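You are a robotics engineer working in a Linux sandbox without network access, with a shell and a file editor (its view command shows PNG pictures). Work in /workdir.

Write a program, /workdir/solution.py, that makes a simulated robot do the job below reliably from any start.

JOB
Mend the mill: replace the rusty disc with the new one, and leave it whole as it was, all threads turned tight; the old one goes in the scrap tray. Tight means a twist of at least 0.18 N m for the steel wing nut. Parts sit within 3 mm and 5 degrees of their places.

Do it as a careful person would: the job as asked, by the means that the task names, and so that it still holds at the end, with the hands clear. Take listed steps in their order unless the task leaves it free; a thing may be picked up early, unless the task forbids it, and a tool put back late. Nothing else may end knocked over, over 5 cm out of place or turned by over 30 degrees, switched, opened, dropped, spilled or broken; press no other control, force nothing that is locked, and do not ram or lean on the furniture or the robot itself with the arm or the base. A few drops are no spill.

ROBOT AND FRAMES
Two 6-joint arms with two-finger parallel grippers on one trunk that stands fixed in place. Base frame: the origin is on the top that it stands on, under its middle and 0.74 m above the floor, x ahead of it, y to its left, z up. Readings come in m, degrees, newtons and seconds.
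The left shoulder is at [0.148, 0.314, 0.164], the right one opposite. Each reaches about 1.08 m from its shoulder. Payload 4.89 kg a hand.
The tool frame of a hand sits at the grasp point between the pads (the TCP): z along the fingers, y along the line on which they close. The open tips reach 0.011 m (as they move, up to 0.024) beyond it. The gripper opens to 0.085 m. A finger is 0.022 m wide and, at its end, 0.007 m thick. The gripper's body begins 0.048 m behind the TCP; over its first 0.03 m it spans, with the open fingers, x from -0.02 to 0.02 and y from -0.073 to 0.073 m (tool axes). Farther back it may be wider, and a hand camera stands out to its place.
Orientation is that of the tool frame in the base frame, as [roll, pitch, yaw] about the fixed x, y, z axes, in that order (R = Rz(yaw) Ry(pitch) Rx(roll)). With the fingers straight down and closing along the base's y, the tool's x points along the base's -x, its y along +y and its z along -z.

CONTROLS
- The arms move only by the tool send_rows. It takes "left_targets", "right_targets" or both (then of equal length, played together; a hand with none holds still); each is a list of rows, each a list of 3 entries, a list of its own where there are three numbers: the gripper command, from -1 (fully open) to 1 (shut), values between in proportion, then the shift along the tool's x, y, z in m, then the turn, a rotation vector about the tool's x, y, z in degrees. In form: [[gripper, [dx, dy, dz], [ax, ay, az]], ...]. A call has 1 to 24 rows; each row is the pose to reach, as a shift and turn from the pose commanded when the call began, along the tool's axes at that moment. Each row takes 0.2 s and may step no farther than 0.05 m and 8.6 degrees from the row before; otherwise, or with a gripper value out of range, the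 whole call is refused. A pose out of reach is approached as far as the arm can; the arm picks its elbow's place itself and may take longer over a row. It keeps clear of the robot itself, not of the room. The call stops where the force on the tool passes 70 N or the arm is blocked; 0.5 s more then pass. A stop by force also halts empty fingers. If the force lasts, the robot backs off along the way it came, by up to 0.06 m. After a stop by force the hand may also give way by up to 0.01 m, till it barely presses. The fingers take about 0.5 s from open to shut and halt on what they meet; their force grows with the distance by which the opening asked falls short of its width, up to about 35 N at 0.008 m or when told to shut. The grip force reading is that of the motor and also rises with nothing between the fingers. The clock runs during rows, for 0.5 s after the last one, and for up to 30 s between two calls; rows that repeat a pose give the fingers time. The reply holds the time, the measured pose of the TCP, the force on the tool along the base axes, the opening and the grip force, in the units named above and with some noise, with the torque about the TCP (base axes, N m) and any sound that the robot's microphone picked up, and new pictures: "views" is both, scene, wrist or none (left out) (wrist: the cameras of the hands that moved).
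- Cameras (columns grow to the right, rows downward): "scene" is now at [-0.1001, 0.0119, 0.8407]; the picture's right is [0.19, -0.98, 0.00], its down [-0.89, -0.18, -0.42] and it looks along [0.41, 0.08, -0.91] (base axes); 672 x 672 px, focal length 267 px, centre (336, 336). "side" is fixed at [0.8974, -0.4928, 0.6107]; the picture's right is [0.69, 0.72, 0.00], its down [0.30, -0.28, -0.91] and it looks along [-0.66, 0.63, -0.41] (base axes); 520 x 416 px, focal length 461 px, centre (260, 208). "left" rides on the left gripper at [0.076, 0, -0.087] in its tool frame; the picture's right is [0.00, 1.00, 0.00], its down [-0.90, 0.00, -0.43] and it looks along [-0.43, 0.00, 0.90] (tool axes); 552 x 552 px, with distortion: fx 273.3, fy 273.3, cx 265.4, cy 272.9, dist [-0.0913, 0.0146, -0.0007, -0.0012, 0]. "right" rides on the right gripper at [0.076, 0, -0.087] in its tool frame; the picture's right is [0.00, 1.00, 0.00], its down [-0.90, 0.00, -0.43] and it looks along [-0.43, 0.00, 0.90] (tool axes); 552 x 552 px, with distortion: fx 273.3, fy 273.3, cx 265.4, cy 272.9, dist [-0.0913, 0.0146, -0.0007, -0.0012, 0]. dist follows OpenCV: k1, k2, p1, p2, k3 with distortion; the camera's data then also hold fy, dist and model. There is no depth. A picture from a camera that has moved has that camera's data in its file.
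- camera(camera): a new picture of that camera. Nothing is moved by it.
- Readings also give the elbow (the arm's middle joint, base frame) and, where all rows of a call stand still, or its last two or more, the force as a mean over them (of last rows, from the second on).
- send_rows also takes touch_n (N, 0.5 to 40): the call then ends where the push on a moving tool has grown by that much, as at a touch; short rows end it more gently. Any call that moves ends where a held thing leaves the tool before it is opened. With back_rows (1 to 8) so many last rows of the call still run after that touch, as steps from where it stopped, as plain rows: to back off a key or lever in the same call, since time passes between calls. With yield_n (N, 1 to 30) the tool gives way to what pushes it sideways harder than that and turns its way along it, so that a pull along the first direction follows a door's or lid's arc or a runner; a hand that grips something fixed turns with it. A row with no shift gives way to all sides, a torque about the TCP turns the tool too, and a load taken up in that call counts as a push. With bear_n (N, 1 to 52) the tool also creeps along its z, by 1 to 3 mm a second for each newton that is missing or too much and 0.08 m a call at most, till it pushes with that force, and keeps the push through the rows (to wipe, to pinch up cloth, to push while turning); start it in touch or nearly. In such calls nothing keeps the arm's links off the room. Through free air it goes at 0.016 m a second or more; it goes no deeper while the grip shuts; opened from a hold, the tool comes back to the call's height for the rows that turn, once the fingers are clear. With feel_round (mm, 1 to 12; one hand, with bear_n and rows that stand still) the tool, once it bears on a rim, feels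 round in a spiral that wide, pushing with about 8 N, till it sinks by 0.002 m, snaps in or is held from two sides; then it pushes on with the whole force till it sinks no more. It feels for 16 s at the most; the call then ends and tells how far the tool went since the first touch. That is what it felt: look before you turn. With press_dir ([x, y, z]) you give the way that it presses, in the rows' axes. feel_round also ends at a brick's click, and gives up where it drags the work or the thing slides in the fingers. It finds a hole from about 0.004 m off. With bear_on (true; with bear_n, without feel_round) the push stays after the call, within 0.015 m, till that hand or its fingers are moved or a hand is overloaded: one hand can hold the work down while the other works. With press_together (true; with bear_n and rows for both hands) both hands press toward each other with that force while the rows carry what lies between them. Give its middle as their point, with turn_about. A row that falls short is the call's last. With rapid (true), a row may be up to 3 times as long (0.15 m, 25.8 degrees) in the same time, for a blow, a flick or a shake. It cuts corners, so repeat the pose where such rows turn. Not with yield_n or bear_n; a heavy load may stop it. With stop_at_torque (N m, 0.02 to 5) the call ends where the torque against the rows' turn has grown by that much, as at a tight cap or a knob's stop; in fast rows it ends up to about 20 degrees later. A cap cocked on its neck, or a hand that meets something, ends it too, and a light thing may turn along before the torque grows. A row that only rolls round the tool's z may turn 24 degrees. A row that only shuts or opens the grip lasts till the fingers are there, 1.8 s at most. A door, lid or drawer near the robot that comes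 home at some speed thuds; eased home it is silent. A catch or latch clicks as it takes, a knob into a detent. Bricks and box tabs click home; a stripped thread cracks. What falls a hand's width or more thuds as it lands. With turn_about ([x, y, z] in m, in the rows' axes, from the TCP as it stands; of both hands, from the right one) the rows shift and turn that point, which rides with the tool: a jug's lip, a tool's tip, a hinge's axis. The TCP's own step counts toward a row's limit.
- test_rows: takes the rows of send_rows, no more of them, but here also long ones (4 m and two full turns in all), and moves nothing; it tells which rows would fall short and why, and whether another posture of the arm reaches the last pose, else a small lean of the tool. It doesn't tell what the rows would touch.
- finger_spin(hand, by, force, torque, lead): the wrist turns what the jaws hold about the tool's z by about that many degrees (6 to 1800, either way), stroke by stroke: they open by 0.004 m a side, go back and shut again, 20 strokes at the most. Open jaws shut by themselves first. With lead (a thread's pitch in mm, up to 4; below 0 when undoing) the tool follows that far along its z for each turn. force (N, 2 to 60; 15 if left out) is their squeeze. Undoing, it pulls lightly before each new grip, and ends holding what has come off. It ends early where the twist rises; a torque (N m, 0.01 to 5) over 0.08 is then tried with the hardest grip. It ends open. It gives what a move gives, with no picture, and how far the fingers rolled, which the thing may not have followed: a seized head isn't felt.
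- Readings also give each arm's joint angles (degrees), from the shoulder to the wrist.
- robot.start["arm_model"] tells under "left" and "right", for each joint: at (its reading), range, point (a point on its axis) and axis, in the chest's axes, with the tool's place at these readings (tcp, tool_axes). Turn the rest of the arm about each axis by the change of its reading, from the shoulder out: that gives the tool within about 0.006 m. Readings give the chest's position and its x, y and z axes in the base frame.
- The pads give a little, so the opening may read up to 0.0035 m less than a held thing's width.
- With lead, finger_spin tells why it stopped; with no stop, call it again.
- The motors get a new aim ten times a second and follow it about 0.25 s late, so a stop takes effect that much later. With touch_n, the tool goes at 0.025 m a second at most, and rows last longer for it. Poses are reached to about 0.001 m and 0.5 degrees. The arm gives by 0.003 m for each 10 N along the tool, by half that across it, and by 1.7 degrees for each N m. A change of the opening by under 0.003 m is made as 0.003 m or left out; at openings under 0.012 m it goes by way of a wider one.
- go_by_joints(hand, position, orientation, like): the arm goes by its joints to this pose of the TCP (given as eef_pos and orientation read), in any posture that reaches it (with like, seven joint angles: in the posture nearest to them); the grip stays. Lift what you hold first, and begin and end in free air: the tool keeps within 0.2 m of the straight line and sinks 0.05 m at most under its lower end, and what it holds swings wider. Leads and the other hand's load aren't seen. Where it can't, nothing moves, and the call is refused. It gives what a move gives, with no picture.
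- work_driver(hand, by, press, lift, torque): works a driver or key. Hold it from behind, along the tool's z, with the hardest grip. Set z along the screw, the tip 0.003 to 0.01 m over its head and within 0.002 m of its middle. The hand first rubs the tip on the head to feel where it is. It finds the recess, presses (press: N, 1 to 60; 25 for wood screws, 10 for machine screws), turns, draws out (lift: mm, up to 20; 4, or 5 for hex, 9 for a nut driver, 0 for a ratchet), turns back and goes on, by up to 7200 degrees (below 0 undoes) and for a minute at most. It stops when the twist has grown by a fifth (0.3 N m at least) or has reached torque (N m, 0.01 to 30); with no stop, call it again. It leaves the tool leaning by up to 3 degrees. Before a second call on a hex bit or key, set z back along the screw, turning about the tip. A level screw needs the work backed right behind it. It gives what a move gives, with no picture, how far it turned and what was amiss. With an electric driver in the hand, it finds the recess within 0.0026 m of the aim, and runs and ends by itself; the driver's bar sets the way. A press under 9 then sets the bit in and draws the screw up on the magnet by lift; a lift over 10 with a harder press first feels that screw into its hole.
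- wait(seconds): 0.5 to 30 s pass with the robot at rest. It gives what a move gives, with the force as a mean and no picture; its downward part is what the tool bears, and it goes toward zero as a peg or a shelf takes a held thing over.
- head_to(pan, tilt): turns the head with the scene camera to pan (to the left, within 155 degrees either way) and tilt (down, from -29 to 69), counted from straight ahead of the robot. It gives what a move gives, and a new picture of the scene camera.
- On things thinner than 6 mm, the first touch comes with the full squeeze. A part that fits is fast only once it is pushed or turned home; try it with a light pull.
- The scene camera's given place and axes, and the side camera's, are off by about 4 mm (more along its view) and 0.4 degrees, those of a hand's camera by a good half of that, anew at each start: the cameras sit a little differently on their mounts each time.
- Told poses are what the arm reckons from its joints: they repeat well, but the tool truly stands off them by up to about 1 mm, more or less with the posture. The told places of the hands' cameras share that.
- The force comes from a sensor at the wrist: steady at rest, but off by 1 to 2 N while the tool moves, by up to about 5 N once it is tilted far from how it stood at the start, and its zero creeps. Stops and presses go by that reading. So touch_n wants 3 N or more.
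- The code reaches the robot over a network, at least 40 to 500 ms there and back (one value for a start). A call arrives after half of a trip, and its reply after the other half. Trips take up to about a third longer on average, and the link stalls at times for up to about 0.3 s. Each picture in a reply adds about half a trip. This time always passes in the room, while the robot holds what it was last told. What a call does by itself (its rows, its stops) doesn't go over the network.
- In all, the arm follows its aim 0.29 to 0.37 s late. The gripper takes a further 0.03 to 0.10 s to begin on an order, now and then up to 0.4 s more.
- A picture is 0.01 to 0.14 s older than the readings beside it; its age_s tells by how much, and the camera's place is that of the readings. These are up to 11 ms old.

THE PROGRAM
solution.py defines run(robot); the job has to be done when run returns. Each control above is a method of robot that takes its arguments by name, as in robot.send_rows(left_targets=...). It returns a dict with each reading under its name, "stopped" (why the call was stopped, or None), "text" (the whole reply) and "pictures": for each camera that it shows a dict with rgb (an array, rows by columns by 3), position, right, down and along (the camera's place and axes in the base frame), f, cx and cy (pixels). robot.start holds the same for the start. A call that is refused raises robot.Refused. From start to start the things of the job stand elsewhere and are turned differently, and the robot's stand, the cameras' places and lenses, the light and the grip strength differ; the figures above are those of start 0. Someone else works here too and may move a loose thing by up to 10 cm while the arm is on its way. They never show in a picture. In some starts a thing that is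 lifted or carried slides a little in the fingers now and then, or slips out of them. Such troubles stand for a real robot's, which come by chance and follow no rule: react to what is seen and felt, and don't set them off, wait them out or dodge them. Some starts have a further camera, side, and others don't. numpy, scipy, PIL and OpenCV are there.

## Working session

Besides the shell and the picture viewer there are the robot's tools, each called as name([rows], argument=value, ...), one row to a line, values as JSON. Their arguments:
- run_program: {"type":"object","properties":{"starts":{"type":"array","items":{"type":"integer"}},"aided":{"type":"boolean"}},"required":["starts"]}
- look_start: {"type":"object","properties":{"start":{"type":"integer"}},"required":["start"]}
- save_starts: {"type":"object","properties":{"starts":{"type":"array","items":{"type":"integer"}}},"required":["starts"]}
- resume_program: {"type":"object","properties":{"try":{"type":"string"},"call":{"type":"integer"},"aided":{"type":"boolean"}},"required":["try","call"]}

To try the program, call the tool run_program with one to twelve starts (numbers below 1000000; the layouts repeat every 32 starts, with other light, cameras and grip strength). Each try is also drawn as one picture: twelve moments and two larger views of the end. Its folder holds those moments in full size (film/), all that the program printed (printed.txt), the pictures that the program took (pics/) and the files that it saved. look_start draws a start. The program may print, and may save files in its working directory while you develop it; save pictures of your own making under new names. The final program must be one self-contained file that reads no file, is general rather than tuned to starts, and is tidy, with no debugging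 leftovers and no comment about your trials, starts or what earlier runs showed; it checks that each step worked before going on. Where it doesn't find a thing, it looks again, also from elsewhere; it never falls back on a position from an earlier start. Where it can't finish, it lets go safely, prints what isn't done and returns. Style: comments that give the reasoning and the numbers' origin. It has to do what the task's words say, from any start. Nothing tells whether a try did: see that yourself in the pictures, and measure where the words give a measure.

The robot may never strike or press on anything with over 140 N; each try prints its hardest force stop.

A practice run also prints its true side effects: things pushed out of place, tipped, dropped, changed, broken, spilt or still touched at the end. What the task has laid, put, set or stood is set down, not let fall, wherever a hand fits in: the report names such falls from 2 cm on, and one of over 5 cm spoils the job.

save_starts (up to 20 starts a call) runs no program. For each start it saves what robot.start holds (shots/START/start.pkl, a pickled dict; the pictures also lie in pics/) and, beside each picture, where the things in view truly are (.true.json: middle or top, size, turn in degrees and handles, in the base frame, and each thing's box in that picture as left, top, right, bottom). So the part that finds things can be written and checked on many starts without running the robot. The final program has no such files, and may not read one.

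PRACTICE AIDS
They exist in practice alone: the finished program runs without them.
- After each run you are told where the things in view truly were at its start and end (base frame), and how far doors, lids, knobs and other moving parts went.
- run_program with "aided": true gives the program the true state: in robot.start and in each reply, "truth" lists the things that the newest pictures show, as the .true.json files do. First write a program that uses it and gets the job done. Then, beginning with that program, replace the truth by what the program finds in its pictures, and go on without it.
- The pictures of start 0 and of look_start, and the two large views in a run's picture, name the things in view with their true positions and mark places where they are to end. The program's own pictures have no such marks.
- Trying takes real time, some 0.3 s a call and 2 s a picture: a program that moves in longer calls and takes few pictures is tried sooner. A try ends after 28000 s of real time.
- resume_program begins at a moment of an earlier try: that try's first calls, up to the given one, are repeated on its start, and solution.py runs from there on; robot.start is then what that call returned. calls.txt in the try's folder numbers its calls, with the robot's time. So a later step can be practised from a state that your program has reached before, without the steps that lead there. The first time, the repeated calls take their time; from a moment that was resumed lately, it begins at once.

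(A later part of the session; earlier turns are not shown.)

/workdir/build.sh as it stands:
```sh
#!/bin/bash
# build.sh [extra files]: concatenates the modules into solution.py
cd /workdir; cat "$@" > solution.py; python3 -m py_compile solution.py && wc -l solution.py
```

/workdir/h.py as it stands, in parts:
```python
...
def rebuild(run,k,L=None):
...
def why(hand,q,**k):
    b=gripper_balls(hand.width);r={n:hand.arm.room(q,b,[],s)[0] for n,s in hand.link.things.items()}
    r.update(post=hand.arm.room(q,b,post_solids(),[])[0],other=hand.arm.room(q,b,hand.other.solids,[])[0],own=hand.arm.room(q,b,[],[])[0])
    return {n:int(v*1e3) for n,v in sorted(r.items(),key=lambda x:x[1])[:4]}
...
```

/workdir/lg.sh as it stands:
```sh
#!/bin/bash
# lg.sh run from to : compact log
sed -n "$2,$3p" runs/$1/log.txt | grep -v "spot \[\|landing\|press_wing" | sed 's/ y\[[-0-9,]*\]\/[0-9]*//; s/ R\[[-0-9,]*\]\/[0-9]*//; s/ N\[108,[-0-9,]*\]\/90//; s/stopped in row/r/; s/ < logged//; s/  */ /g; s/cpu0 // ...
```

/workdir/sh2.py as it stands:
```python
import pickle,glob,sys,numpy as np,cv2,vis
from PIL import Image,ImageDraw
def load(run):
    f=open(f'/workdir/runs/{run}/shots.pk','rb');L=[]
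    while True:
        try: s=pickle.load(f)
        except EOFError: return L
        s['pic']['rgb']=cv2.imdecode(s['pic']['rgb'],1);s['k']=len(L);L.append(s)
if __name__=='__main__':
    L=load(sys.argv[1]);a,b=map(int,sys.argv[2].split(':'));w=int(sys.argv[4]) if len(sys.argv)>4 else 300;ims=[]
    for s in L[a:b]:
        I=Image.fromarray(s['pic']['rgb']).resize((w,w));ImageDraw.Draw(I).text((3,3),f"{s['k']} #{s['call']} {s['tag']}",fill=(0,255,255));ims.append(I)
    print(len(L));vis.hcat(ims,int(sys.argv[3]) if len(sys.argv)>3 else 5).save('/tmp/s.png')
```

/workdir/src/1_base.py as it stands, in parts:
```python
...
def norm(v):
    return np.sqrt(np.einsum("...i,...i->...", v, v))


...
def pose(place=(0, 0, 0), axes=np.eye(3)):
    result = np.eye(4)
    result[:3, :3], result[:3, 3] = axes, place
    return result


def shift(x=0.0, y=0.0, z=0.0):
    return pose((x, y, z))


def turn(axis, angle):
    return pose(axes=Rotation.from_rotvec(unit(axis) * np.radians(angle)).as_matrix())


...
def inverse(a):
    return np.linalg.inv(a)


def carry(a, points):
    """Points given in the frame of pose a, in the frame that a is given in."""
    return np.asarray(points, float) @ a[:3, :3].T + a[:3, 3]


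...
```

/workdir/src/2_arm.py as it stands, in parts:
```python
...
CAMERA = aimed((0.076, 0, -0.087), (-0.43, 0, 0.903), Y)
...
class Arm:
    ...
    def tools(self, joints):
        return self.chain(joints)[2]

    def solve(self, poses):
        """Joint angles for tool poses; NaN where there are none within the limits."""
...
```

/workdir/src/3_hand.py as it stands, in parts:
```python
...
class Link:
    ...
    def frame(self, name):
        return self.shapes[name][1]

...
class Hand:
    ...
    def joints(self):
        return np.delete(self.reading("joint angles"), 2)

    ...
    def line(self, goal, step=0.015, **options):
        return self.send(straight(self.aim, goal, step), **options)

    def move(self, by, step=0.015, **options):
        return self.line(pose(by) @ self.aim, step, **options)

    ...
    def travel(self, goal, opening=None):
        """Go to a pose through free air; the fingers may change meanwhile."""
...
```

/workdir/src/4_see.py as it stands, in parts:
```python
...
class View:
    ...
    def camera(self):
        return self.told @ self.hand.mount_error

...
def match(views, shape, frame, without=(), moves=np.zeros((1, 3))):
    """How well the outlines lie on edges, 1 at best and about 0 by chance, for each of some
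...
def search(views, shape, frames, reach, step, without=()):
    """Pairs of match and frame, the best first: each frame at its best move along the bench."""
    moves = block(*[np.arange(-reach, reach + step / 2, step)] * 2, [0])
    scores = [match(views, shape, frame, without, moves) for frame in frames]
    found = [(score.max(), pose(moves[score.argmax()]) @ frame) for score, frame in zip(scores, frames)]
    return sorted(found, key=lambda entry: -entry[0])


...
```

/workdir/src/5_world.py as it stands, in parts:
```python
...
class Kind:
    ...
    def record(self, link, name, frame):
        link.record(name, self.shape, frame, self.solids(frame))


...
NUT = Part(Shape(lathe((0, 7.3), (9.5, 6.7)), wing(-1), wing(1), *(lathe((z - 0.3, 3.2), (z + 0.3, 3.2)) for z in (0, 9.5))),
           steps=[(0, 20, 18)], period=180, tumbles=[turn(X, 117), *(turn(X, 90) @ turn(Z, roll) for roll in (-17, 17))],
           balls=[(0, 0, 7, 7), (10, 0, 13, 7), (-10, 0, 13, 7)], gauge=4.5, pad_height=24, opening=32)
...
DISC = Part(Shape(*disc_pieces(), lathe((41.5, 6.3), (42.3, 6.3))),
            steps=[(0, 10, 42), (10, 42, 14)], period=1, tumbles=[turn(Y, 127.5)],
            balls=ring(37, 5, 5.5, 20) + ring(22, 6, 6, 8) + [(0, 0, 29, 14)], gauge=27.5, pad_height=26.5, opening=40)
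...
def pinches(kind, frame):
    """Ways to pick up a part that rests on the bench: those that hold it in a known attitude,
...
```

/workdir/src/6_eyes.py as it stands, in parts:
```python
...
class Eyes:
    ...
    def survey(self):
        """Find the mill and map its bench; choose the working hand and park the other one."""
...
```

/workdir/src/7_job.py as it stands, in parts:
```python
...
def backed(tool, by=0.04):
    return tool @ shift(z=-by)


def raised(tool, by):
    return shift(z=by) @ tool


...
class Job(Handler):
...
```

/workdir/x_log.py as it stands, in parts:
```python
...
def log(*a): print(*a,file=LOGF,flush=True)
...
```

```bash
cd /workdir && ./lg.sh 038_start0 26 56 330; echo; ./lg.sh 038_start3 66 112 330 | grep -v "^ find\|^ best" | head -40
```

```text
DONE <lambda> #131 203.4 cpu 39 N[206,41,21]/0 n[134,160,125]/90 n[134,40,125]/90
 on_axis first nut (0,0) views 2 match 0.34 #140 N[206,41,21]/0 n[134,160,125]/90 n[134,40,125]/90
 best set down the first nut (<[221. 141.2 0. ] up1.00 y30>,0,-0.0128) gap 12
 best turn the first nut (0) gap 7
 clasp ['first nut'] #162 285.1 w 4.0 N[206,41,21]/0 n[134,160,125]/90 n[141,40,125]/90
 DROPPED at [205. 98.3 95. ]
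FAIL Slip('dropped on purpose') #168 296.1 send < travel < set_down < take_off < remove_nut < undo_nut N[206,41,21]/0 n[134,160,125]/90 n[203,174,10]/180
 #311 538.6 r 1: passed its limit at 75 N (the readings are from after the stop) [124.3 40.2 85.2] [3.2, -3.9, -2.9] 0.0
FAIL Trouble('r 1 (left hand): the force on the tool passed its limit at 75 N (the readings are from after the stop); the commanded pose is now the measured one') #311 538.6 send < send < line < settle < travel < look < look_round < find < find < ready < undo_nut N[206,41,21]/0 n[134,160,125]/90 n[203,174,10]/180
 find first nut <[202.9 175.5 0.3] up1.00 y87> err [-0.1 1.5 0.1] views 3 proof 0.14 #324 555.3
 best set down the first nut (<[216.1 201.2 0.3] up1.00 y117>,0,-0.0267) gap 8
 pick first nut <[202.9 175.5 0.3] up1.00 y87> tilt 15 to axis 15 (0.05,None,0.004)
 clasp ['first nut'] #332 568.2 w 35.9 N[206,41,21]/0 n[134,160,125]/90 n[203,175,11]/178

 clasp ['second nut'] #274 537.9 w 3.6 N[-5,-141,21]/0 n[60,40,125]/90 n[-19,-241,10]/0
 #278 549.1 r 21: the held thing left the tool ['heard: thud'] [ 30.6 -236.4 139.9] [-3.7, -1.3, 2.1] 0.0
FAIL Slip('a part slipped out of the fingers') #278 549.1 send < send < travel < set_down < take_off < remove_nut < undo_nut N[-5,-141,21]/0 n[80,-267,18]/121 n[-19,-241,10]/0
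FAIL Trouble("the second nut can't be found") #439 822.1 find < find < ready < undo_nut N[-5,-141,21]/0 n[80,-267,18]/121 n[-19,-241,10]/0
 pick second nut <[ 82.3 278.2 14.8] up-0.45 y-35> tilt 15 to axis 116 (0.05,None,0.004)
 #530 965.4 ['right hand out of reach, approached as far as the arm can: row 7 (row 7: the arm would meet the other arm [ 71.4 270.7 82.9] [-0.7, -0.8, 1.4] 0.0504
FAIL Trouble('a pose was out of reach') #530 965.4 send < send < travel < reach < take < pick_up < pick_up < transfer < ready < undo_nut N[-5,-141,21]/0 n[80,-267,18]/121 n[-19,-241,10]/0
 #555 1007.5 r 1: the arm was blocked (forearm on something outside) [291.7 307.2 107. ] [-3.7, -2.1, 1.9] 0.0504
FAIL Trouble('r 1 (right hand): the arm was blocked (forearm on something outside); the commanded pose is now the measured one') #555 1007.5 send < send < line < settle < travel < look < look_round < find < find < ready < undo_nut N[-5,-141,21]/0 n[80,-267,18]/121 n[-19,-241,10]/0
```

```bash
cd /workdir && python3 - <<'E'
import sh2
for r in ('038_start0','038_start3'):
    L=sh2.load(r);print(r,[(s['k'],s['call']) for s in L if s['call']<600 and s['k']>10][:70])
E
```

```text
038_start0 [(11, 54), (12, 59), (13, 64), (14, 69), (15, 75), (16, 79), (17, 84), (18, 89), (19, 93), (20, 97), (21, 101), (22, 109), (23, 130), (24, 136), (25, 140), (26, 173), (27, 178), (28, 182), (29, 187), (30, 192), (31, 198), (32, 202), (33, 208), (34, 213), (35, 217), (36, 222), (37, 226), (38, 230), (39, 234), (40, 239), (41, 243), (42, 248), (43, 252), (44, 257), (45, 263), (46, 268), (47, 273), (48, 278), (49, 285), (50, 290), (51, 294), (52, 299), (53, 303), (54, 307), (55, 316), (56, 320), (57, 324), (58, 344), (59, 349), (60, 355), (61, 360), (62, 366), (63, 370), (64, 374), (65, 378), (66, 383), (67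, 388), (68, 393), (69, 397), (70, 401), (71, 406), (72, 410), (73, 414), (74, 420), (75, 426), (76, 430), (77, 436), (78, 442), (79, 447), (80, 452)]
038_start3 [(11, 61), (12, 83), (13, 88), (14, 93), (15, 124), (16, 128), (17, 133), (18, 156), (19, 161), (20, 165), (21, 182), (22, 186), (23, 190), (24, 211), (25, 215), (26, 219), (27, 243), (28, 248), (29, 252), (30, 282), (31, 286), (32, 290), (33, 295), (34, 299), (35, 303), (36, 307), (37, 311), (38, 315), (39, 319), (40, 323), (41, 327), (42, 332), (43, 336), (44, 342), (45, 347), (46, 352), (47, 357), (48, 363), (49, 368), (50, 373), (51, 377), (52, 381), (53, 385), (54, 390), (55, 396), (56, 401), (57, 405), (58, 409), (59, 414), (60, 418), (61, 424), (62, 428), (63, 434), (64, 439), (65, 444), (66, 448), (67, 452), (68, 457), (69, 461), (70, 465), (71, 469), (72, 474), (73, 478), (74, 482), (75, 487), (76, 492), (77, 497), (78, 501), (79, 506), (80, 511)]
```

```bash
cd /workdir && sed -n 106,111p runs/038_start3/log.txt | cut -c1-420; python3 sh2.py 038_start3 30:42 4 380
```

```text
FAIL Trouble('a pose was out of reach') #530 965.4 send < send < travel < reach < take < pick_up < pick_up < transfer < ready < undo_nut < logged N[-5,-141,21]/0 y[92,100,124]/90 n[80,-267,18]/121 n[-19,-241,10]/0 R[108,100,124]/90
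   spot ['second nut'] -> (-0,<[ 85.8 247.3  14.8] up-0.45 y68>) #534 969.2 cpu3
   spot ['second nut'] -> (0.164,<[  2.6 105.9  14.8] up-0.45 y160>) #538 977.1 cpu2
   spot ['second nut'] -> (0.132,<[337.2 288.3   7.3] up0.00 y22>) #551 999.4 cpu2
    #555 1007.5 stopped in row 1: the arm was blocked (forearm on something outside)  [291.7 307.2 107. ] [-3.7, -2.1, 1.9] 0.0504
FAIL Trouble('stopped in row 1 (right hand): the arm was blocked (forearm on something outside); the commanded pose is now the measured one') #555 1007.5 send < send < line < settle < travel < look < look_round < find < find < ready < undo_nut < logged N[-5,-141,21]/0 y[92,100,124]/90 n[80,-267,18]/121 n[-19,-241,10]/0 R[108,100,124]/90
206
```

View /tmp/s.png

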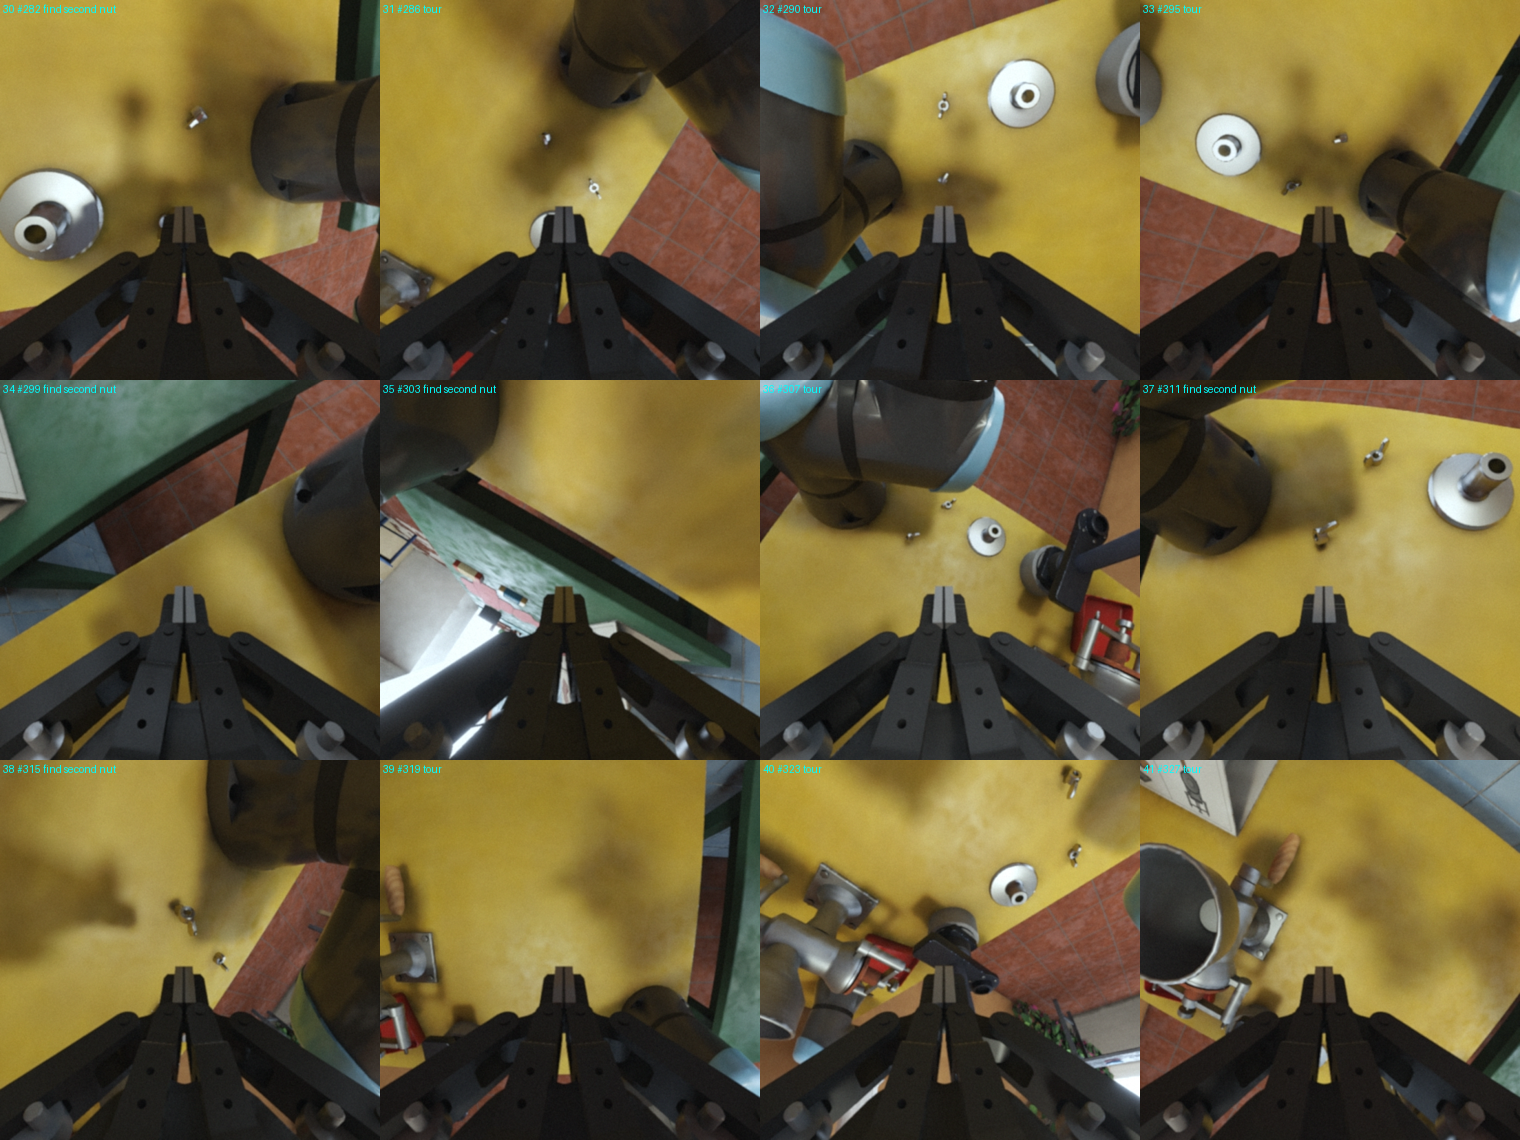

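```bash
cd /workdir && grep -h "out of reach, app" runs/038_*/log.txt | cut -c1-330; echo; sed -n 141,152p runs/038_start13/log.txt | cut -c1-260; echo; sed -n 44,50p runs/038_start0/log.txt | cut -c1-200; sed -n 305,312p runs/038_start0/calls.txt | cut -c1-200
```

```text
    #441 804.5 ["right hand out of reach, approached as far as the arm can: row 12 (row 12: the arm would meet the robot's body  [ 65.2  -2.9 138.1] [0.1, 0.8, -2.8] 0.0277
    #290 564.6 ["right hand out of reach, approached as far as the arm can: row 12 (row 12: the arm would meet the robot's body  [ 65.7  -3.9 139.7] [1.4, -1.0, -3.2] 0.0276
    #526 874.4 ["right hand out of reach, approached as far as the arm can: row 4 (row 4: the arm would meet the robot's body  [ -58.6 -355.8   31.5] [-1.6, 1.8, 0.0] 0.04
    #530 965.4 ['right hand out of reach, approached as far as the arm can: row 7 (row 7: the arm would meet the other arm  [ 71.4 270.7  82.9] [-0.7, -0.8, 1.4] 0.0504

FAIL Slip('dropped on purpose') #597 1009.3 send < travel < put_on < fit_disc < logged N[257,322,21]/0 y[57,100,124]/93 n[-20,-300,10]/0 n[-58,-658,-730]/0 R[48,234,25]/0
   spot ['new disc'] -> (0.0837,<[122.  251.8  36.1] up-0.61 y-136>) #601 1012.5 cpu1
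   spot ['new disc'] -> (0.0231,<[  69.8 -283.6   36.1] up-0.61 y20>) #605 1016.1 cpu2
   spot ['new disc'] -> (0.544,<[257.4 320.3   0. ] up1.00 y-0>) #610 1026.7 cpu2
   find new disc <[256.4 320.9   0. ] up1.00 y-1> err [-0.6 -1.1  0.1] views 5 proof 0.49 #619 1039.3
   best set down the new disc (<[  -4.7 -141.     0. ] up1.00 y0>,0,-0.0168) gap 23
   landing ['new disc'] -> (<[  -4.7 -141.     0. ] up1.00 y0>,<[ -12.5 -138.9   44. ] up-0.87 y-15>,0.05) #621 1039.3 cpu1
   pick new disc <[256.4 320.9   0. ] up1.00 y-1> tilt 30 to axis 30 (0.05,0.0275,0)
    #624 1046.0 stopped in row 4: the arm was blocked (forearm on something outside)  [243.7 328.7  57.8] [0.0, 0.8, 1.4] 0.0505
FAIL Trouble('stopped in row 4 (right hand): the arm was blocked (forearm on something outside); the commanded pose is now the measured one') #624 1046.0 send < send < line < reach < take < pick_up < pick_up < transfer < ready < put_on < fit_disc < logged N[25
   find new disc <[256.4 320.9   0. ] up1.00 y-1> err [-0.6 -1.1  0.1] views 1 proof 0.54 #629 1049.9
   best set down the new disc (<[ -19.7 -141.     0. ] up1.00 y-135>,0,-0.0153) gap 18

   spot ['first nut'] -> (0.132,<[-50.9 135.    7.3] up0.00 y79>) #268 460.7 cpu2
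   spot ['first nut'] -> (0.157,<[-122.3  -67.3   10.8] up-0.45 y-146>) #285 497.5 cpu2
   spot ['first nut'] -> (-0.292,<[-387.5  342.1    7.3] up0.00 y14>) #299 517.8 cpu2
   spot ['first nut'] -> (0.0775,<[184.5 172.9   7.3] up0.00 y96>) #303 524.1 cpu2
   spot ['first nut'] -> (0.235,<[ 58.  102.9   0.3] up1.00 y75>) #307 530.3 cpu2
    #311 538.6 stopped in row 1: passed its limit at 75 N (the readings are from after the stop)  [124.3  40.2  85.2] [3.2, -3.9, -2.9] 0.0
FAIL Trouble('stopped in row 1 (left hand): the force on the tool passed its limit at 75 N (the readings are from after the stop); the commanded pose is now the measured one') #311 538.6 send < send <
305 527.4 s test_rows
306 530.3 s send_rows
307 530.6 s camera
308 533.6 s test_rows
309 533.9 s test_rows
310 537.4 s send_rows
311 538.6 s send_rows
312 539.0 s test_rows
```

```bash
cd /workdir && python3 - <<'E'
import glob,re
for f in sorted(glob.glob('runs/03[3-8]_*/log.txt')):
    L=open(f).read().split('\n');t0=None
    for i,l in enumerate(L):
        m=re.match(r"\s+clasp \['(.*?)'\].*?#\d+ ([\d.]+)",l)
        if m: t0=float(m[2]);nm=m[1]
        if 'left the tool' in l or ('FAIL' in l and 'slipped' in l and 'left the tool' not in L[i-1]):
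            t=float(re.search(r'#\d+ ([\d.]+)',l)[1]);p=re.search(r'\[ *([-\d. ]+)\]',l)
            nx=next((x for x in L[i:] if 'FAIL' in x),'')
            print(f[5:-8],nm,'dt %.1f'%(t-t0),p and p[1].split(),re.findall(r'[a-z_]+(?= <)',nx)[2:5])
E
```

```text
033_start13 second nut dt 8.2 ['59.1', '-213.2', '182.6'] ['set_down', 'take_off', 'remove_nut']
034_start1 new disc dt 3.0 ['-13.6', '-119.8', '59.3'] ['move', 'put_on', 'fit_disc']
034_start11 second nut dt 11.5 ['-12.', '-300.9', '61.9'] ['set_down', 'take_off', 'remove_nut']
034_start11 first nut dt 2.6 ['-8.4', '-219.8', '56.4'] ['move', 'put_on', 'fit_nut']
034_start11 first nut dt 5.4 ['21.6', '-204.4', '157.8'] ['put_on', 'fit_nut']
034_start13 first nut dt 14.2 ['-12.9', '-219.9', '60.3'] ['set_down', 'take_off', 'remove_nut']
034_start13 second nut dt 1.4 ['-21.6', '-119.6', '35.9'] ['move', 'pick_up', 'put_on']
034_start3 first nut dt 8.1 ['65.2', '-202.2', '202.4'] ['put_on', 'fit_nut']
034_start8 new disc dt 6.9 ['363.3', '-251.6', '186.8'] ['set_down', 'transfer', 'ready']
034_start8 new disc dt 8.0 ['271.7', '-183.4', '348.9'] ['set_down', 'transfer', 'ready']
034_start8 new disc dt 3.0 ['333.3', '-184.3', '90.7'] ['transfer', 'ready']
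034_start8 first nut dt 7.7 ['-11.4', '-143.5', '135.9'] ['set_down', 'take_off', 'remove_nut']
034_start8 second nut dt 8.4 ['-1.2', '-198.3', '122.7'] ['put_on', 'fit_nut']
034_start8 second nut dt 5.1 ['-16.3', '-175.1', '64.1'] ['set_down', 'transfer', 'ready']
038_start1 new disc dt 11.0 ['94.', '-170.8', '84.'] ['travel', 'put_on', 'fit_disc']
038_start1 new disc dt 11.0 ['141.2', '-209.2', '81.'] ['travel', 'set_down', 'transfer']
038_start1 new disc dt 12.2 ['127.8', '-185.9', '98.6'] ['travel', 'put_on', 'fit_disc']
038_start13 new disc dt 7.0 ['77.6', '-101.3', '69.9'] ['travel', 'set_down', 'transfer']
038_start13 new disc dt 220.0 ['265.3', '-91.5', '267.8'] ['transfer', 'ready', 'put_on']
038_start13 new disc dt 5.1 ['225.9', '-26.3', '45.6'] ['transfer', 'ready', 'put_on']
038_start13 new disc dt 9.6 ['-10.1', '-139.9', '120.'] ['travel', 'put_on', 'fit_disc']
038_start3 first nut dt 6.2 ['73.', '-195.8', '54.'] ['travel', 'set_down', 'transfer']
038_start3 second nut dt 11.2 ['30.6', '-236.4', '139.9'] ['travel', 'set_down', 'take_off']
038_start3 second nut dt 7.1 ['87.2', '130.2', '203.8'] ['travel', 'set_down', 'transfer']
038_start8 second nut dt 36.9 ['-65.8', '-240.9', '258.7'] ['put_on', 'fit_nut']
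```

```bash
cd /workdir && ls runs/038_start13/ runs/038_start13/film | head -40; sed -n 620,626p runs/038_start13/calls.txt; cat > w1.py <<'E'
from h import *
import re
for run,call in (('038_start13',624),('038_start3',555),('038_start0',311)):
    L=sh2.load(run);k=max(s['k'] for s in L if s['call']<call)
    for kk in (k,k+1): print(run,kk,L[kk]['call'],L[kk]['tag'],L[kk]['tool'][:3,3]*1e3)
E
python3 w1.py
```

```text
runs/038_start13/:
calls.txt
film
film.png
log.txt
pics
printed.txt
shots.pk
solution.py

runs/038_start13/film:
00_0s.png
01_81s.png
02_137s.png
03_252s.png
04_393s.png
05_610s.png
06_881s.png
07_1097s.png
08_1351s.png
09_1754s.png
10_2161s.png
11_2591s.png
620 1040.6 s test_rows
621 1041.6 s test_rows
622 1041.8 s test_rows
623 1043.6 s send_rows
624 1046.0 s send_rows
625 1046.2 s test_rows
626 1046.3 s test_rows
038_start13 88 619 find new disc [207.7 320.1 139.4]
038_start13 89 629 find new disc [212.8 296.3 118.1]
038_start3 88 551 tour  [138.3 270.8 192.8]
038_start3 89 560 find second nut [ 44.1 271.8 100.9]
038_start0 54 307 tour  [355.  -52.1 201.6]
038_start0 55 316 find first nut [247.1 132.5  94.1]
```

```bash
cd /workdir && cat > w1.py <<'E'
from h import *
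job,L=rebuild('038_start13',88);h=job.hand;f=job.link.frame('new disc') if 'new disc' in job.link.shapes else None
f=pose((.2564,.3209,0));DISC.record(job.link,'new disc',f)
ex,_=pinches(DISC,f)
for hold,c in ex.holds:
    t=f@hold
    if abs(t[2,2]+.866)<.01:
        for b in np.arange(0,.04,.002):
            p=backed(t,b)
            if norm(p[:3,3]-np.array([.2437,.3287,.0578]))<.004:
                q=h.arm.solve([p,t]);print(b,p[:3,3],q[0],why(h,q[0]) if not np.isnan(q[0,0]) else '',why(h,q[1]) if not np.isnan(q[0,0]) else '')
                if not np.isnan(q[0,0]):
                    limbs,_=h.arm.limbs(q[0]);print([(a[0].round(3).tolist(),b_[0].round(3).tolist()) for a,b_,r in limbs[3:5]])
print(job.link.frame('mill'),{k:v[1][:3,3] for k,v in job.link.shapes.items()})
E
python3 w1.py
```

```text
0.02 [0.25 0.33 0.06] [ 74.04  57.2   47.8   89.35 115.92 122.66] {'new disc': -6, 'post': 1, 'other': 6, 'clutter': 20} {'new disc': -13, 'post': 5, 'clutter': 11, 'other': 13}
[([0.152, -0.074, 0.394], [0.256, 0.29, 0.293]), ([0.277, 0.284, 0.293], [0.134, 0.325, 0.293])]
0.022 [0.25 0.33 0.06] [ 74.1   57.23  47.48  89.03 115.91 122.73] {'new disc': -5, 'post': 0, 'other': 5, 'clutter': 21} {'new disc': -13, 'post': 5, 'clutter': 11, 'other': 13}
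[([0.151, -0.074, 0.394], [0.255, 0.29, 0.295]), ([0.276, 0.284, 0.295], [0.133, 0.325, 0.295])]
0.02 [0.25 0.33 0.06] [ 74.04  57.2   47.8   89.35 115.92 -57.34] {'new disc': -6, 'post': 1, 'other': 13, 'clutter': 20} {'new disc': -13, 'post': 5, 'clutter': 11, 'other': 13}
[([0.152, -0.074, 0.394], [0.256, 0.29, 0.293]), ([0.277, 0.284, 0.293], [0.134, 0.325, 0.293])]
0.022 [0.25 0.33 0.06] [ 74.1   57.23  47.48  89.03 115.91 -57.27] {'new disc': -5, 'post': 0, 'other': 13, 'clutter': 21} {'new disc': -13, 'post': 5, 'clutter': 11, 'other': 13}
[([0.151, -0.074, 0.394], [0.255, 0.29, 0.295]), ([0.276, 0.284, 0.295], [0.133, 0.325, 0.295])]
0.014 [0.25 0.33 0.06] [ 74.04  57.2   47.8   89.35 115.92 122.66] {'new disc': -6, 'post': 1, 'other': 6, 'clutter': 20} {'new disc': -13, 'post': 3, 'other': 11, 'clutter': 14}
[([0.152, -0.074, 0.394], [0.256, 0.29, 0.293]), ([0.277, 0.284, 0.293], [0.134, 0.325, 0.293])]
0.016 [0.25 0.33 0.06] [ 74.1   57.23  47.48  89.03 115.91 122.73] {'new disc': -5, 'post': 0, 'other': 5, 'clutter': 21} {'new disc': -13, 'post': 3, 'other': 11, 'clutter': 14}
[([0.151, -0.074, 0.394], [0.255, 0.29, 0.295]), ([0.276, 0.284, 0.295], [0.133, 0.325, 0.295])]
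0.014 [0.25 0.33 0.06] [ 74.04  57.2   47.8   89.35 115.92 -57.34] {'new disc': -6, 'post': 1, 'other': 13, 'clutter': 20} {'new disc': -13, 'post': 3, 'other': 12, 'clutter': 14}
[([0.152, -0.074, 0.394], [0.256, 0.29, 0.293]), ([0.277, 0.284, 0.293], [0.134, 0.325, 0.293])]
0.016 [0.25 0.33 0.06] [ 74.1   57.23  47.48  89.03 115.91 -57.27] {'new disc': -5, 'post': 0, 'other': 13, 'clutter': 21} {'new disc': -13, 'post': 3, 'other': 12, 'clutter': 14}
[([0.151, -0.074, 0.394], [0.255, 0.29, 0.295]), ([0.276, 0.284, 0.295], [0.133, 0.325, 0.295])]
0.018000000000000002 [0.24 0.33 0.05] [ 74.9   52.55  58.97 103.07 118.89 107.08] {'new disc': -7, 'other': -5, 'post': 7, 'room': 28} {'new disc': -13, 'other': 3, 'post': 9, 'room': 13}
[([0.141, -0.092, 0.422], [0.236, 0.26, 0.279]), ([0.257, 0.254, 0.279], [0.114, 0.293, 0.279])]
0.02 [0.24 0.33 0.06] [ 74.97  52.51  58.76 102.79 118.88 107.16] {'new disc': -6, 'other': -6, 'post': 7, 'room': 30} {'new disc': -13, 'other': 3, 'post': 9, 'room': 13}
[([0.141, -0.092, 0.423], [0.235, 0.261, 0.28]), ([0.257, 0.255, 0.28], [0.113, 0.293, 0.28])]
0.022 [0.24 0.33 0.06] [ 75.04  52.47  58.56 102.5  118.87 107.24] {'other': -7, 'new disc': -5, 'post': 7, 'room': 32} {'new disc': -13, 'other': 3, 'post': 9, 'room': 13}
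[([0.14, -0.092, 0.423], [0.235, 0.261, 0.282]), ([0.256, 0.255, 0.282], [0.112, 0.294, 0.282])]
0.024 [0.24 0.33 0.06] [ 75.11  52.43  58.35 102.22 118.86 107.32] {'other': -8, 'new disc': -4, 'post': 7, 'room': 34} {'new disc': -13, 'other': 3, 'post': 9, 'room': 13}
[([0.14, -0.092, 0.423], [0.234, 0.262, 0.284]), ([0.255, 0.256, 0.284], [0.111, 0.294, 0.284])]
0.018000000000000002 [0.24 0.33 0.05] [ 74.9   52.55  58.97 103.07 118.89 -72.92] {'new disc': -7, 'other': 2, 'post': 7, 'room': 28} {'new disc': -13, 'other': 3, 'post': 9, 'room': 13}
[([0.141, -0.092, 0.422], [0.236, 0.26, 0.279]), ([0.257, 0.254, 0.279], [0.114, 0.293, 0.279])]
0.02 [0.24 0.33 0.06] [ 74.97  52.51  58.76 102.79 118.88 -72.84] {'new disc': -6, 'other': 2, 'post': 7, 'room': 30} {'new disc': -13, 'other': 3, 'post': 9, 'room': 13}
[([0.141, -0.092, 0.423], [0.235, 0.261, 0.28]), ([0.257, 0.255, 0.28], [0.113, 0.293, 0.28])]
0.022 [0.24 0.33 0.06] [ 75.04  52.47  58.56 102.5  118.87 -72.76] {'new disc': -5, 'other': 3, 'post': 7, 'room': 32} {'new disc': -13, 'other': 3, 'post': 9, 'room': 13}
[([0.14, -0.092, 0.423], [0.235, 0.261, 0.282]), ([0.256, 0.255, 0.282], [0.112, 0.294, 0.282])]
0.024 [0.24 0.33 0.06] [ 75.11  52.43  58.35 102.22 118.86 -72.68] {'new disc': -4, 'other': 3, 'post': 7, 'room': 34} {'new disc': -13, 'other': 3, 'post': 9, 'room': 13}
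[([0.14, -0.092, 0.423], [0.234, 0.262, 0.284]), ([0.255, 0.256, 0.284], [0.111, 0.294, 0.284])]
0.012 [0.24 0.33 0.05] [ 74.9   52.55  58.97 103.07 118.89 107.08] {'new disc': -7, 'other': -5, 'post': 7, 'room': 28} {'new disc': -13, 'other': 0, 'post': 8, 'room': 18}
[([0.141, -0.092, 0.422], [0.236, 0.26, 0.279]), ([0.257, 0.254, 0.279], [0.114, 0.293, 0.279])]
0.014 [0.24 0.33 0.06] [ 74.97  52.51  58.76 102.79 118.88 107.16] {'new disc': -6, 'other': -6, 'post': 7, 'room': 30} {'new disc': -13, 'other': 0, 'post': 8, 'room': 18}
[([0.141, -0.092, 0.423], [0.235, 0.261, 0.28]), ([0.257, 0.255, 0.28], [0.113, 0.293, 0.28])]
0.016 [0.24 0.33 0.06] [ 75.04  52.47  58.56 102.5  118.87 107.24] {'other': -7, 'new disc': -5, 'post': 7, 'room': 32} {'new disc': -13, 'other': 0, 'post': 8, 'room': 18}
[([0.14, -0.092, 0.423], [0.235, 0.261, 0.282]), ([0.256, 0.255, 0.282], [0.112, 0.294, 0.282])]
0.018000000000000002 [0.24 0.33 0.06] [ 75.11  52.43  58.35 102.22 118.86 107.32] {'other': -8, 'new disc': -4, 'post': 7, 'room': 34} {'new disc': -13, 'other': 0, 'post': 8, 'room': 18}
[([0.14, -0.092, 0.423], [0.234, 0.262, 0.284]), ([0.255, 0.256, 0.284], [0.111, 0.294, 0.284])]
0.012 [0.24 0.33 0.05] [ 74.9   52.55  58.97 103.07 118.89 -72.92] {'new disc': -7, 'other': 2, 'post': 7, 'room': 28} {'new disc': -13, 'other': 3, 'post': 8, 'room': 18}
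[([0.141, -0.092, 0.422], [0.236, 0.26, 0.279]), ([0.257, 0.254, 0.279], [0.114, 0.293, 0.279])]
0.014 [0.24 0.33 0.06] [ 74.97  52.51  58.76 102.79 118.88 -72.84] {'new disc': -6, 'other': 2, 'post': 7, 'room': 30} {'new disc': -13, 'other': 3, 'post': 8, 'room': 18}
[([0.141, -0.092, 0.423], [0.235, 0.261, 0.28]), ([0.257, 0.255, 0.28], [0.113, 0.293, 0.28])]
0.016 [0.24 0.33 0.06] [ 75.04  52.47  58.56 102.5  118.87 -72.76] {'new disc': -5, 'other': 3, 'post': 7, 'room': 32} {'new disc': -13, 'other': 3, 'post': 8, 'room': 18}
[([0.14, -0.092, 0.423], [0.235, 0.261, 0.282]), ([0.256, 0.255, 0.282], [0.112, 0.294, 0.282])]
0.018000000000000002 [0.24 0.33 0.06] [ 75.11  52.43  58.35 102.22 118.86 -72.68] {'new disc': -4, 'other': 3, 'post': 7, 'room': 34} {'new disc': -13, 'other': 3, 'post': 8, 'room': 18}
[([0.14, -0.092, 0.423], [0.234, 0.262, 0.284]), ([0.255, 0.256, 0.284], [0.111, 0.294, 0.284])]
[[ 0.   -0.   -1.    0.08]
 [ 0.    1.   -0.    0.1 ]
 [ 1.    0.    0.    0.12]
 [ 0.    0.    0.    1.  ]] {'mill': array([0.08, 0.1 , 0.12]), 'yoke': array([0.04, 0.1 , 0.12]), 'rusty disc': array([0.05, 0.23, 0.  ]), 'tray': array([0.05, 0.24, 0.  ]), 'first nut': array([-0.  , -0.24,  0.  ]), 'second nut': array([-0.02, -0.3 ,  0.  ]), 'new disc': array([0.26, 0.32, 0.  ])}
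```

View /workdir/runs/038_start13/film/07_1097s.png

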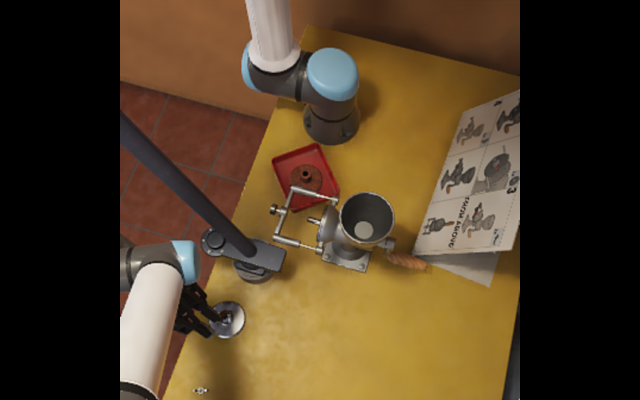

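```bash
cd /workdir && python3 - <<'E'
import pickle,numpy as np
np.set_printoptions(precision=3,suppress=True)
for n in (0,1,2,3,4,6,8,13,17,19,29):
    s=pickle.load(open(f'shots/{n}/start.pkl','rb'));p=s['pictures']['scene'];print(n,np.array(p['position']),s['head pan, tilt'])
E
grep -c . runs/038_start3/calls.txt; sed -n 1,3p runs/038_start3/calls.txt; ls runs/038_start3/pics | head -3; ls runs/038_start3/pics | wc -l; ls runs/038_start3/film
```

```text
0 [-0.1    0.012  0.841] [11.2, 65.1]
1167
1 0.2 s test_rows
2 3.3 s send_rows
3 3.5 s camera
000_left.json
000_left.png
000_right.json
420
00_0s.png
01_48s.png
02_132s.png
03_213s.png
04_339s.png
05_526s.png
06_727s.png
07_944s.png
08_1160s.png
09_1430s.png
10_1763s.png
11_2063s.pngTraceback (most recent call last):
  File "<stdin>", line 4, in <module>
KeyError: 'head pan, tilt'
```

```bash
cd /workdir && python3 - <<'E'
import pickle,numpy as np
np.set_printoptions(precision=3,suppress=True)
for n in (0,1,2,3,4,6,8,13,17,19,29):
    s=pickle.load(open(f'shots/{n}/start.pkl','rb'));p=s['pictures']['scene'];print(n,np.array(p['position']),s.get('head pan, tilt'),np.array(s['chest position']),np.array(s['arm_model']['right']['point'][0]))
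E
python3 sh2.py 038_start13 85:91 3 450
```

```text
0 [-0.1    0.012  0.841] [11.2, 65.1] [-0.     0.     0.164] [ 0.06 -0.42  0.  ]
1 [0.449 0.234 1.106] None [-0.     0.     0.164] [ 0.06 -0.42  0.  ]
2 [ 0.267 -0.059  1.156] None [ 0.    -0.     0.164] [ 0.06 -0.42  0.  ]
3 [-0.145  0.072  1.079] None [0.    0.    0.164] [ 0.06 -0.42  0.  ]
4 [ 0.033 -0.046  1.294] None [-0.    -0.     0.164] [ 0.06 -0.42  0.  ]
6 [-0.269 -0.184  1.441] None [0.    0.    0.164] [ 0.06 -0.42  0.  ]
8 [ 0.264 -0.111  1.257] None [ 0.    -0.     0.164] [ 0.06 -0.42  0.  ]
13 [ 0.229 -0.24   1.19 ] None [0.    0.    0.164] [ 0.06 -0.42  0.  ]
17 [ 0.246 -0.06   1.194] None [-0.     0.     0.164] [ 0.06 -0.42  0.  ]
19 [ 0.229 -0.045  1.246] None [ 0.    -0.     0.164] [ 0.06 -0.42  0.  ]
29 [ 0.003 -0.069  1.239] None [-0.     0.     0.164] [ 0.06 -0.42  0.  ]
273
```

View /tmp/s.png

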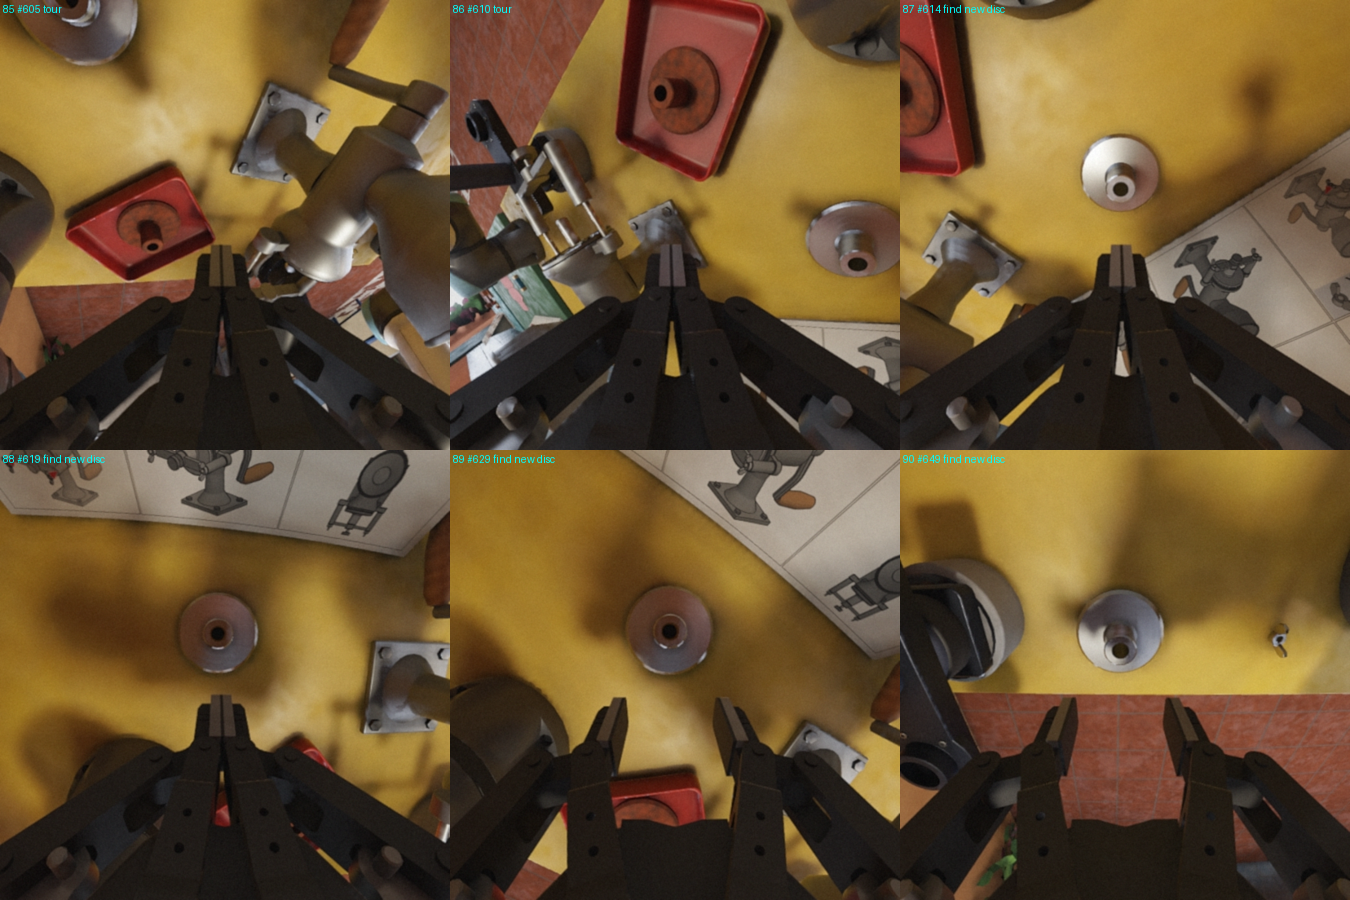

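```bash
cd /workdir && cat > w1.py <<'E'
from h import *
def cands(point,distance):
    c=np.array([pose(point) @ turn(Z, side) @ turn(Y, 180 + slant) @ turn(Z, roll) @ shift(z=-distance) @ turn(X, -10) for slant, side in [(0, 0), *product((20, 38, 55), range(0, 360, 45))] for roll in range(0, 360, 30)])
    return c@inverse(CAMERA)
for run,k,fr,at in (('038_start0',54,pose((.058,.1029,.0003)),(.1243,.0402,.0852)),('038_start3',88,pose((.3372,.2883,.0073))@turn(Z,22)@turn(X,90),(.2917,.3072,.107))):
    job,L=rebuild(run,k);h=job.hand;T=cands(carry(fr,NUT.shape.middle),.198);d=norm(T[:,:3,3]-at)
    for i in np.argsort(d)[:3]:
        q=h.arm.solve(T[i])[0]
        print(run,'%.3f'%d[i],T[i][:3,3],T[i][:3,2],T[i][:3,0],q,why(h,q) if not np.isnan(q[0]) else '')
        if not np.isnan(q[0]) and k==88: print([(a[0].round(3).tolist(),b_[0].round(3).tolist()) for a,b_,r in h.arm.limbs(q)[0][2:4]])
E
python3 w1.py
```

```text
038_start0 0.013 [0.11 0.05 0.08] [-0.41  0.41 -0.81] [-0.58  0.58  0.58] [ 56.4   12.15 116.3   93.53  83.42   9.32] {'yoke': 1, 'studs': 3, 'post': 16, 'mill': 29}
038_start0 0.015 [0.12 0.05 0.08] [-0.59  0.27 -0.76] [0.16 0.96 0.21] [ 48.87  10.53 119.56  92.19  74.25 -51.93] {'yoke': -12, 'studs': -4, 'rusty disc': 22, 'post': 28}
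038_start0 0.017 [0.11 0.05 0.08] [-0.27  0.59 -0.76] [-0.96 -0.16  0.21] [ 63.15  17.17 110.04  86.66  91.73  69.14] {'yoke': -13, 'studs': -8, 'post': 3, 'rusty disc': 19}
038_start3 0.009 [0.3 0.3 0.1] [ 0.23 -0.13 -0.96] [ 0.83 -0.48  0.27] [ 66.58  44.26  65.23 107.68 105.36 -83.17] {'clutter': -42, 'post': 64, 'mill': 76, 'room': 78}
[([0.169, -0.144, 0.468], [0.036, -0.086, 0.468]), ([0.172, -0.145, 0.468], [0.318, 0.194, 0.338])]
038_start3 0.011 [0.29 0.3  0.1 ] [ 0.66 -0.13 -0.74] [-0.7  -0.48 -0.53] [ 74.57  45.85  73.16 122.58 131.98  47.02] {'clutter': 0, 'mill': 8, 'post': 30, 'other': 32}
[([0.132, -0.123, 0.46], [-0.008, -0.085, 0.46]), ([0.134, -0.124, 0.46], [0.226, 0.206, 0.27])]
038_start3 0.012 [0.29 0.31 0.1 ] [ 0.27 -0.33 -0.91] [0.96 0.09 0.25] [  69.1    52.44   50.17   89.38  111.51 -111.12] {'clutter': -44, 'post': 37, 'room': 64, 'mill': 80}
[([0.171, -0.101, 0.423], [0.035, -0.05, 0.423]), ([0.174, -0.103, 0.423], [0.31, 0.255, 0.338])]
```

```bash
cd /workdir && cat > x_p2.py <<'E'
def run(robot):
    from PIL import Image
    job=Job(robot);job.eyes.survey();h=job.hand
    for k,q in enumerate(([74.04,57.2,47.8,89.35,115.92,-57.34],[74.9,52.55,58.97,103.07,118.89,-72.92],[74.57,45.85,73.16,122.58,131.98,47.02])):
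        t=h.arm.tools(q)[0]
        try:
            h.travel(raised(t,.06));h.line(raised(t,-.01),.004,touch_n=8);print(k,'free')
        except Trouble as e: print(k,str(e)[:90],h.joints.round(1),(h.pose[:3,3]-t[:3,3]).round(3))
        Image.fromarray(robot.camera(camera='scene')['pictures']['scene']['rgb']).save(f'p{k}.png')
        try: h.move(.07*Z)
        except Trouble as e: print('up',e)
E
./build.sh src/*.py x_p2.py
```

```text
1921 solution.py
```

run_program(starts=[13])

```text
start 13: the program ran to its end; ended at 105 s after 54 calls; force stops 0; side effects: none; picture: runs/039_start13/film.png
truly, at the start (base frame, m): new disc middle [0.228, -0.031, 0.021], turned 177.0 degrees; mill yoke middle [0.092, 0.1, 0.124], turned 180.0 degrees; steel wing nut middle [0.066, 0.04, 0.125], turned 177.0 degrees; steel wing nut middle [0.066, 0.16, 0.125], turned 177.0 degrees; rusty disc middle [0.108, 0.1, 0.124], turned 0.0 degrees; nix scrap top [0.046, 0.236, 0.004], turned -51.0 degrees; leaflet middle [0.459, 0.321, 0.133], turned -96.0 degrees
truly, at the end (base frame, m): new disc middle [0.228, -0.031, 0.021], turned 177.0 degrees; mill yoke middle [0.092, 0.1, 0.124], turned 180.0 degrees; steel wing nut middle [0.066, 0.04, 0.125], turned 177.0 degrees; steel wing nut middle [0.066, 0.16, 0.125], turned 177.0 degrees; rusty disc middle [0.108, 0.1, 0.124], turned 0.0 degrees; nix scrap top [0.046, 0.236, 0.004], turned -51.0 degrees; leaflet middle [0.459, 0.321, 0.133], turned -96.0 degrees; hand mill crank middle [0.315, 0.099, 0.053], turned to 0.0 degrees (shut 0.0, open 360.0); scrap tray middle [0.046, 0.236, 0.015], turned -51.0 degrees
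truly, parts that move: hand mill crank turns from 0 (shut) to 360 (open) degrees: 0 at the start, 0 to 0 on the way, 0 at the end
0 no free way was found for the right arm [ 69.5  48.3  41.7  41.6  92.  106.9] [-0.095 -0.151  0.156]
1 free
2 stopped in row 18 (right hand): the arm was blocked (forearm on something outside); the co [ 74.8  45.3  71.1 121.1 132.3  47.2] [0.    0.009 0.021]
```

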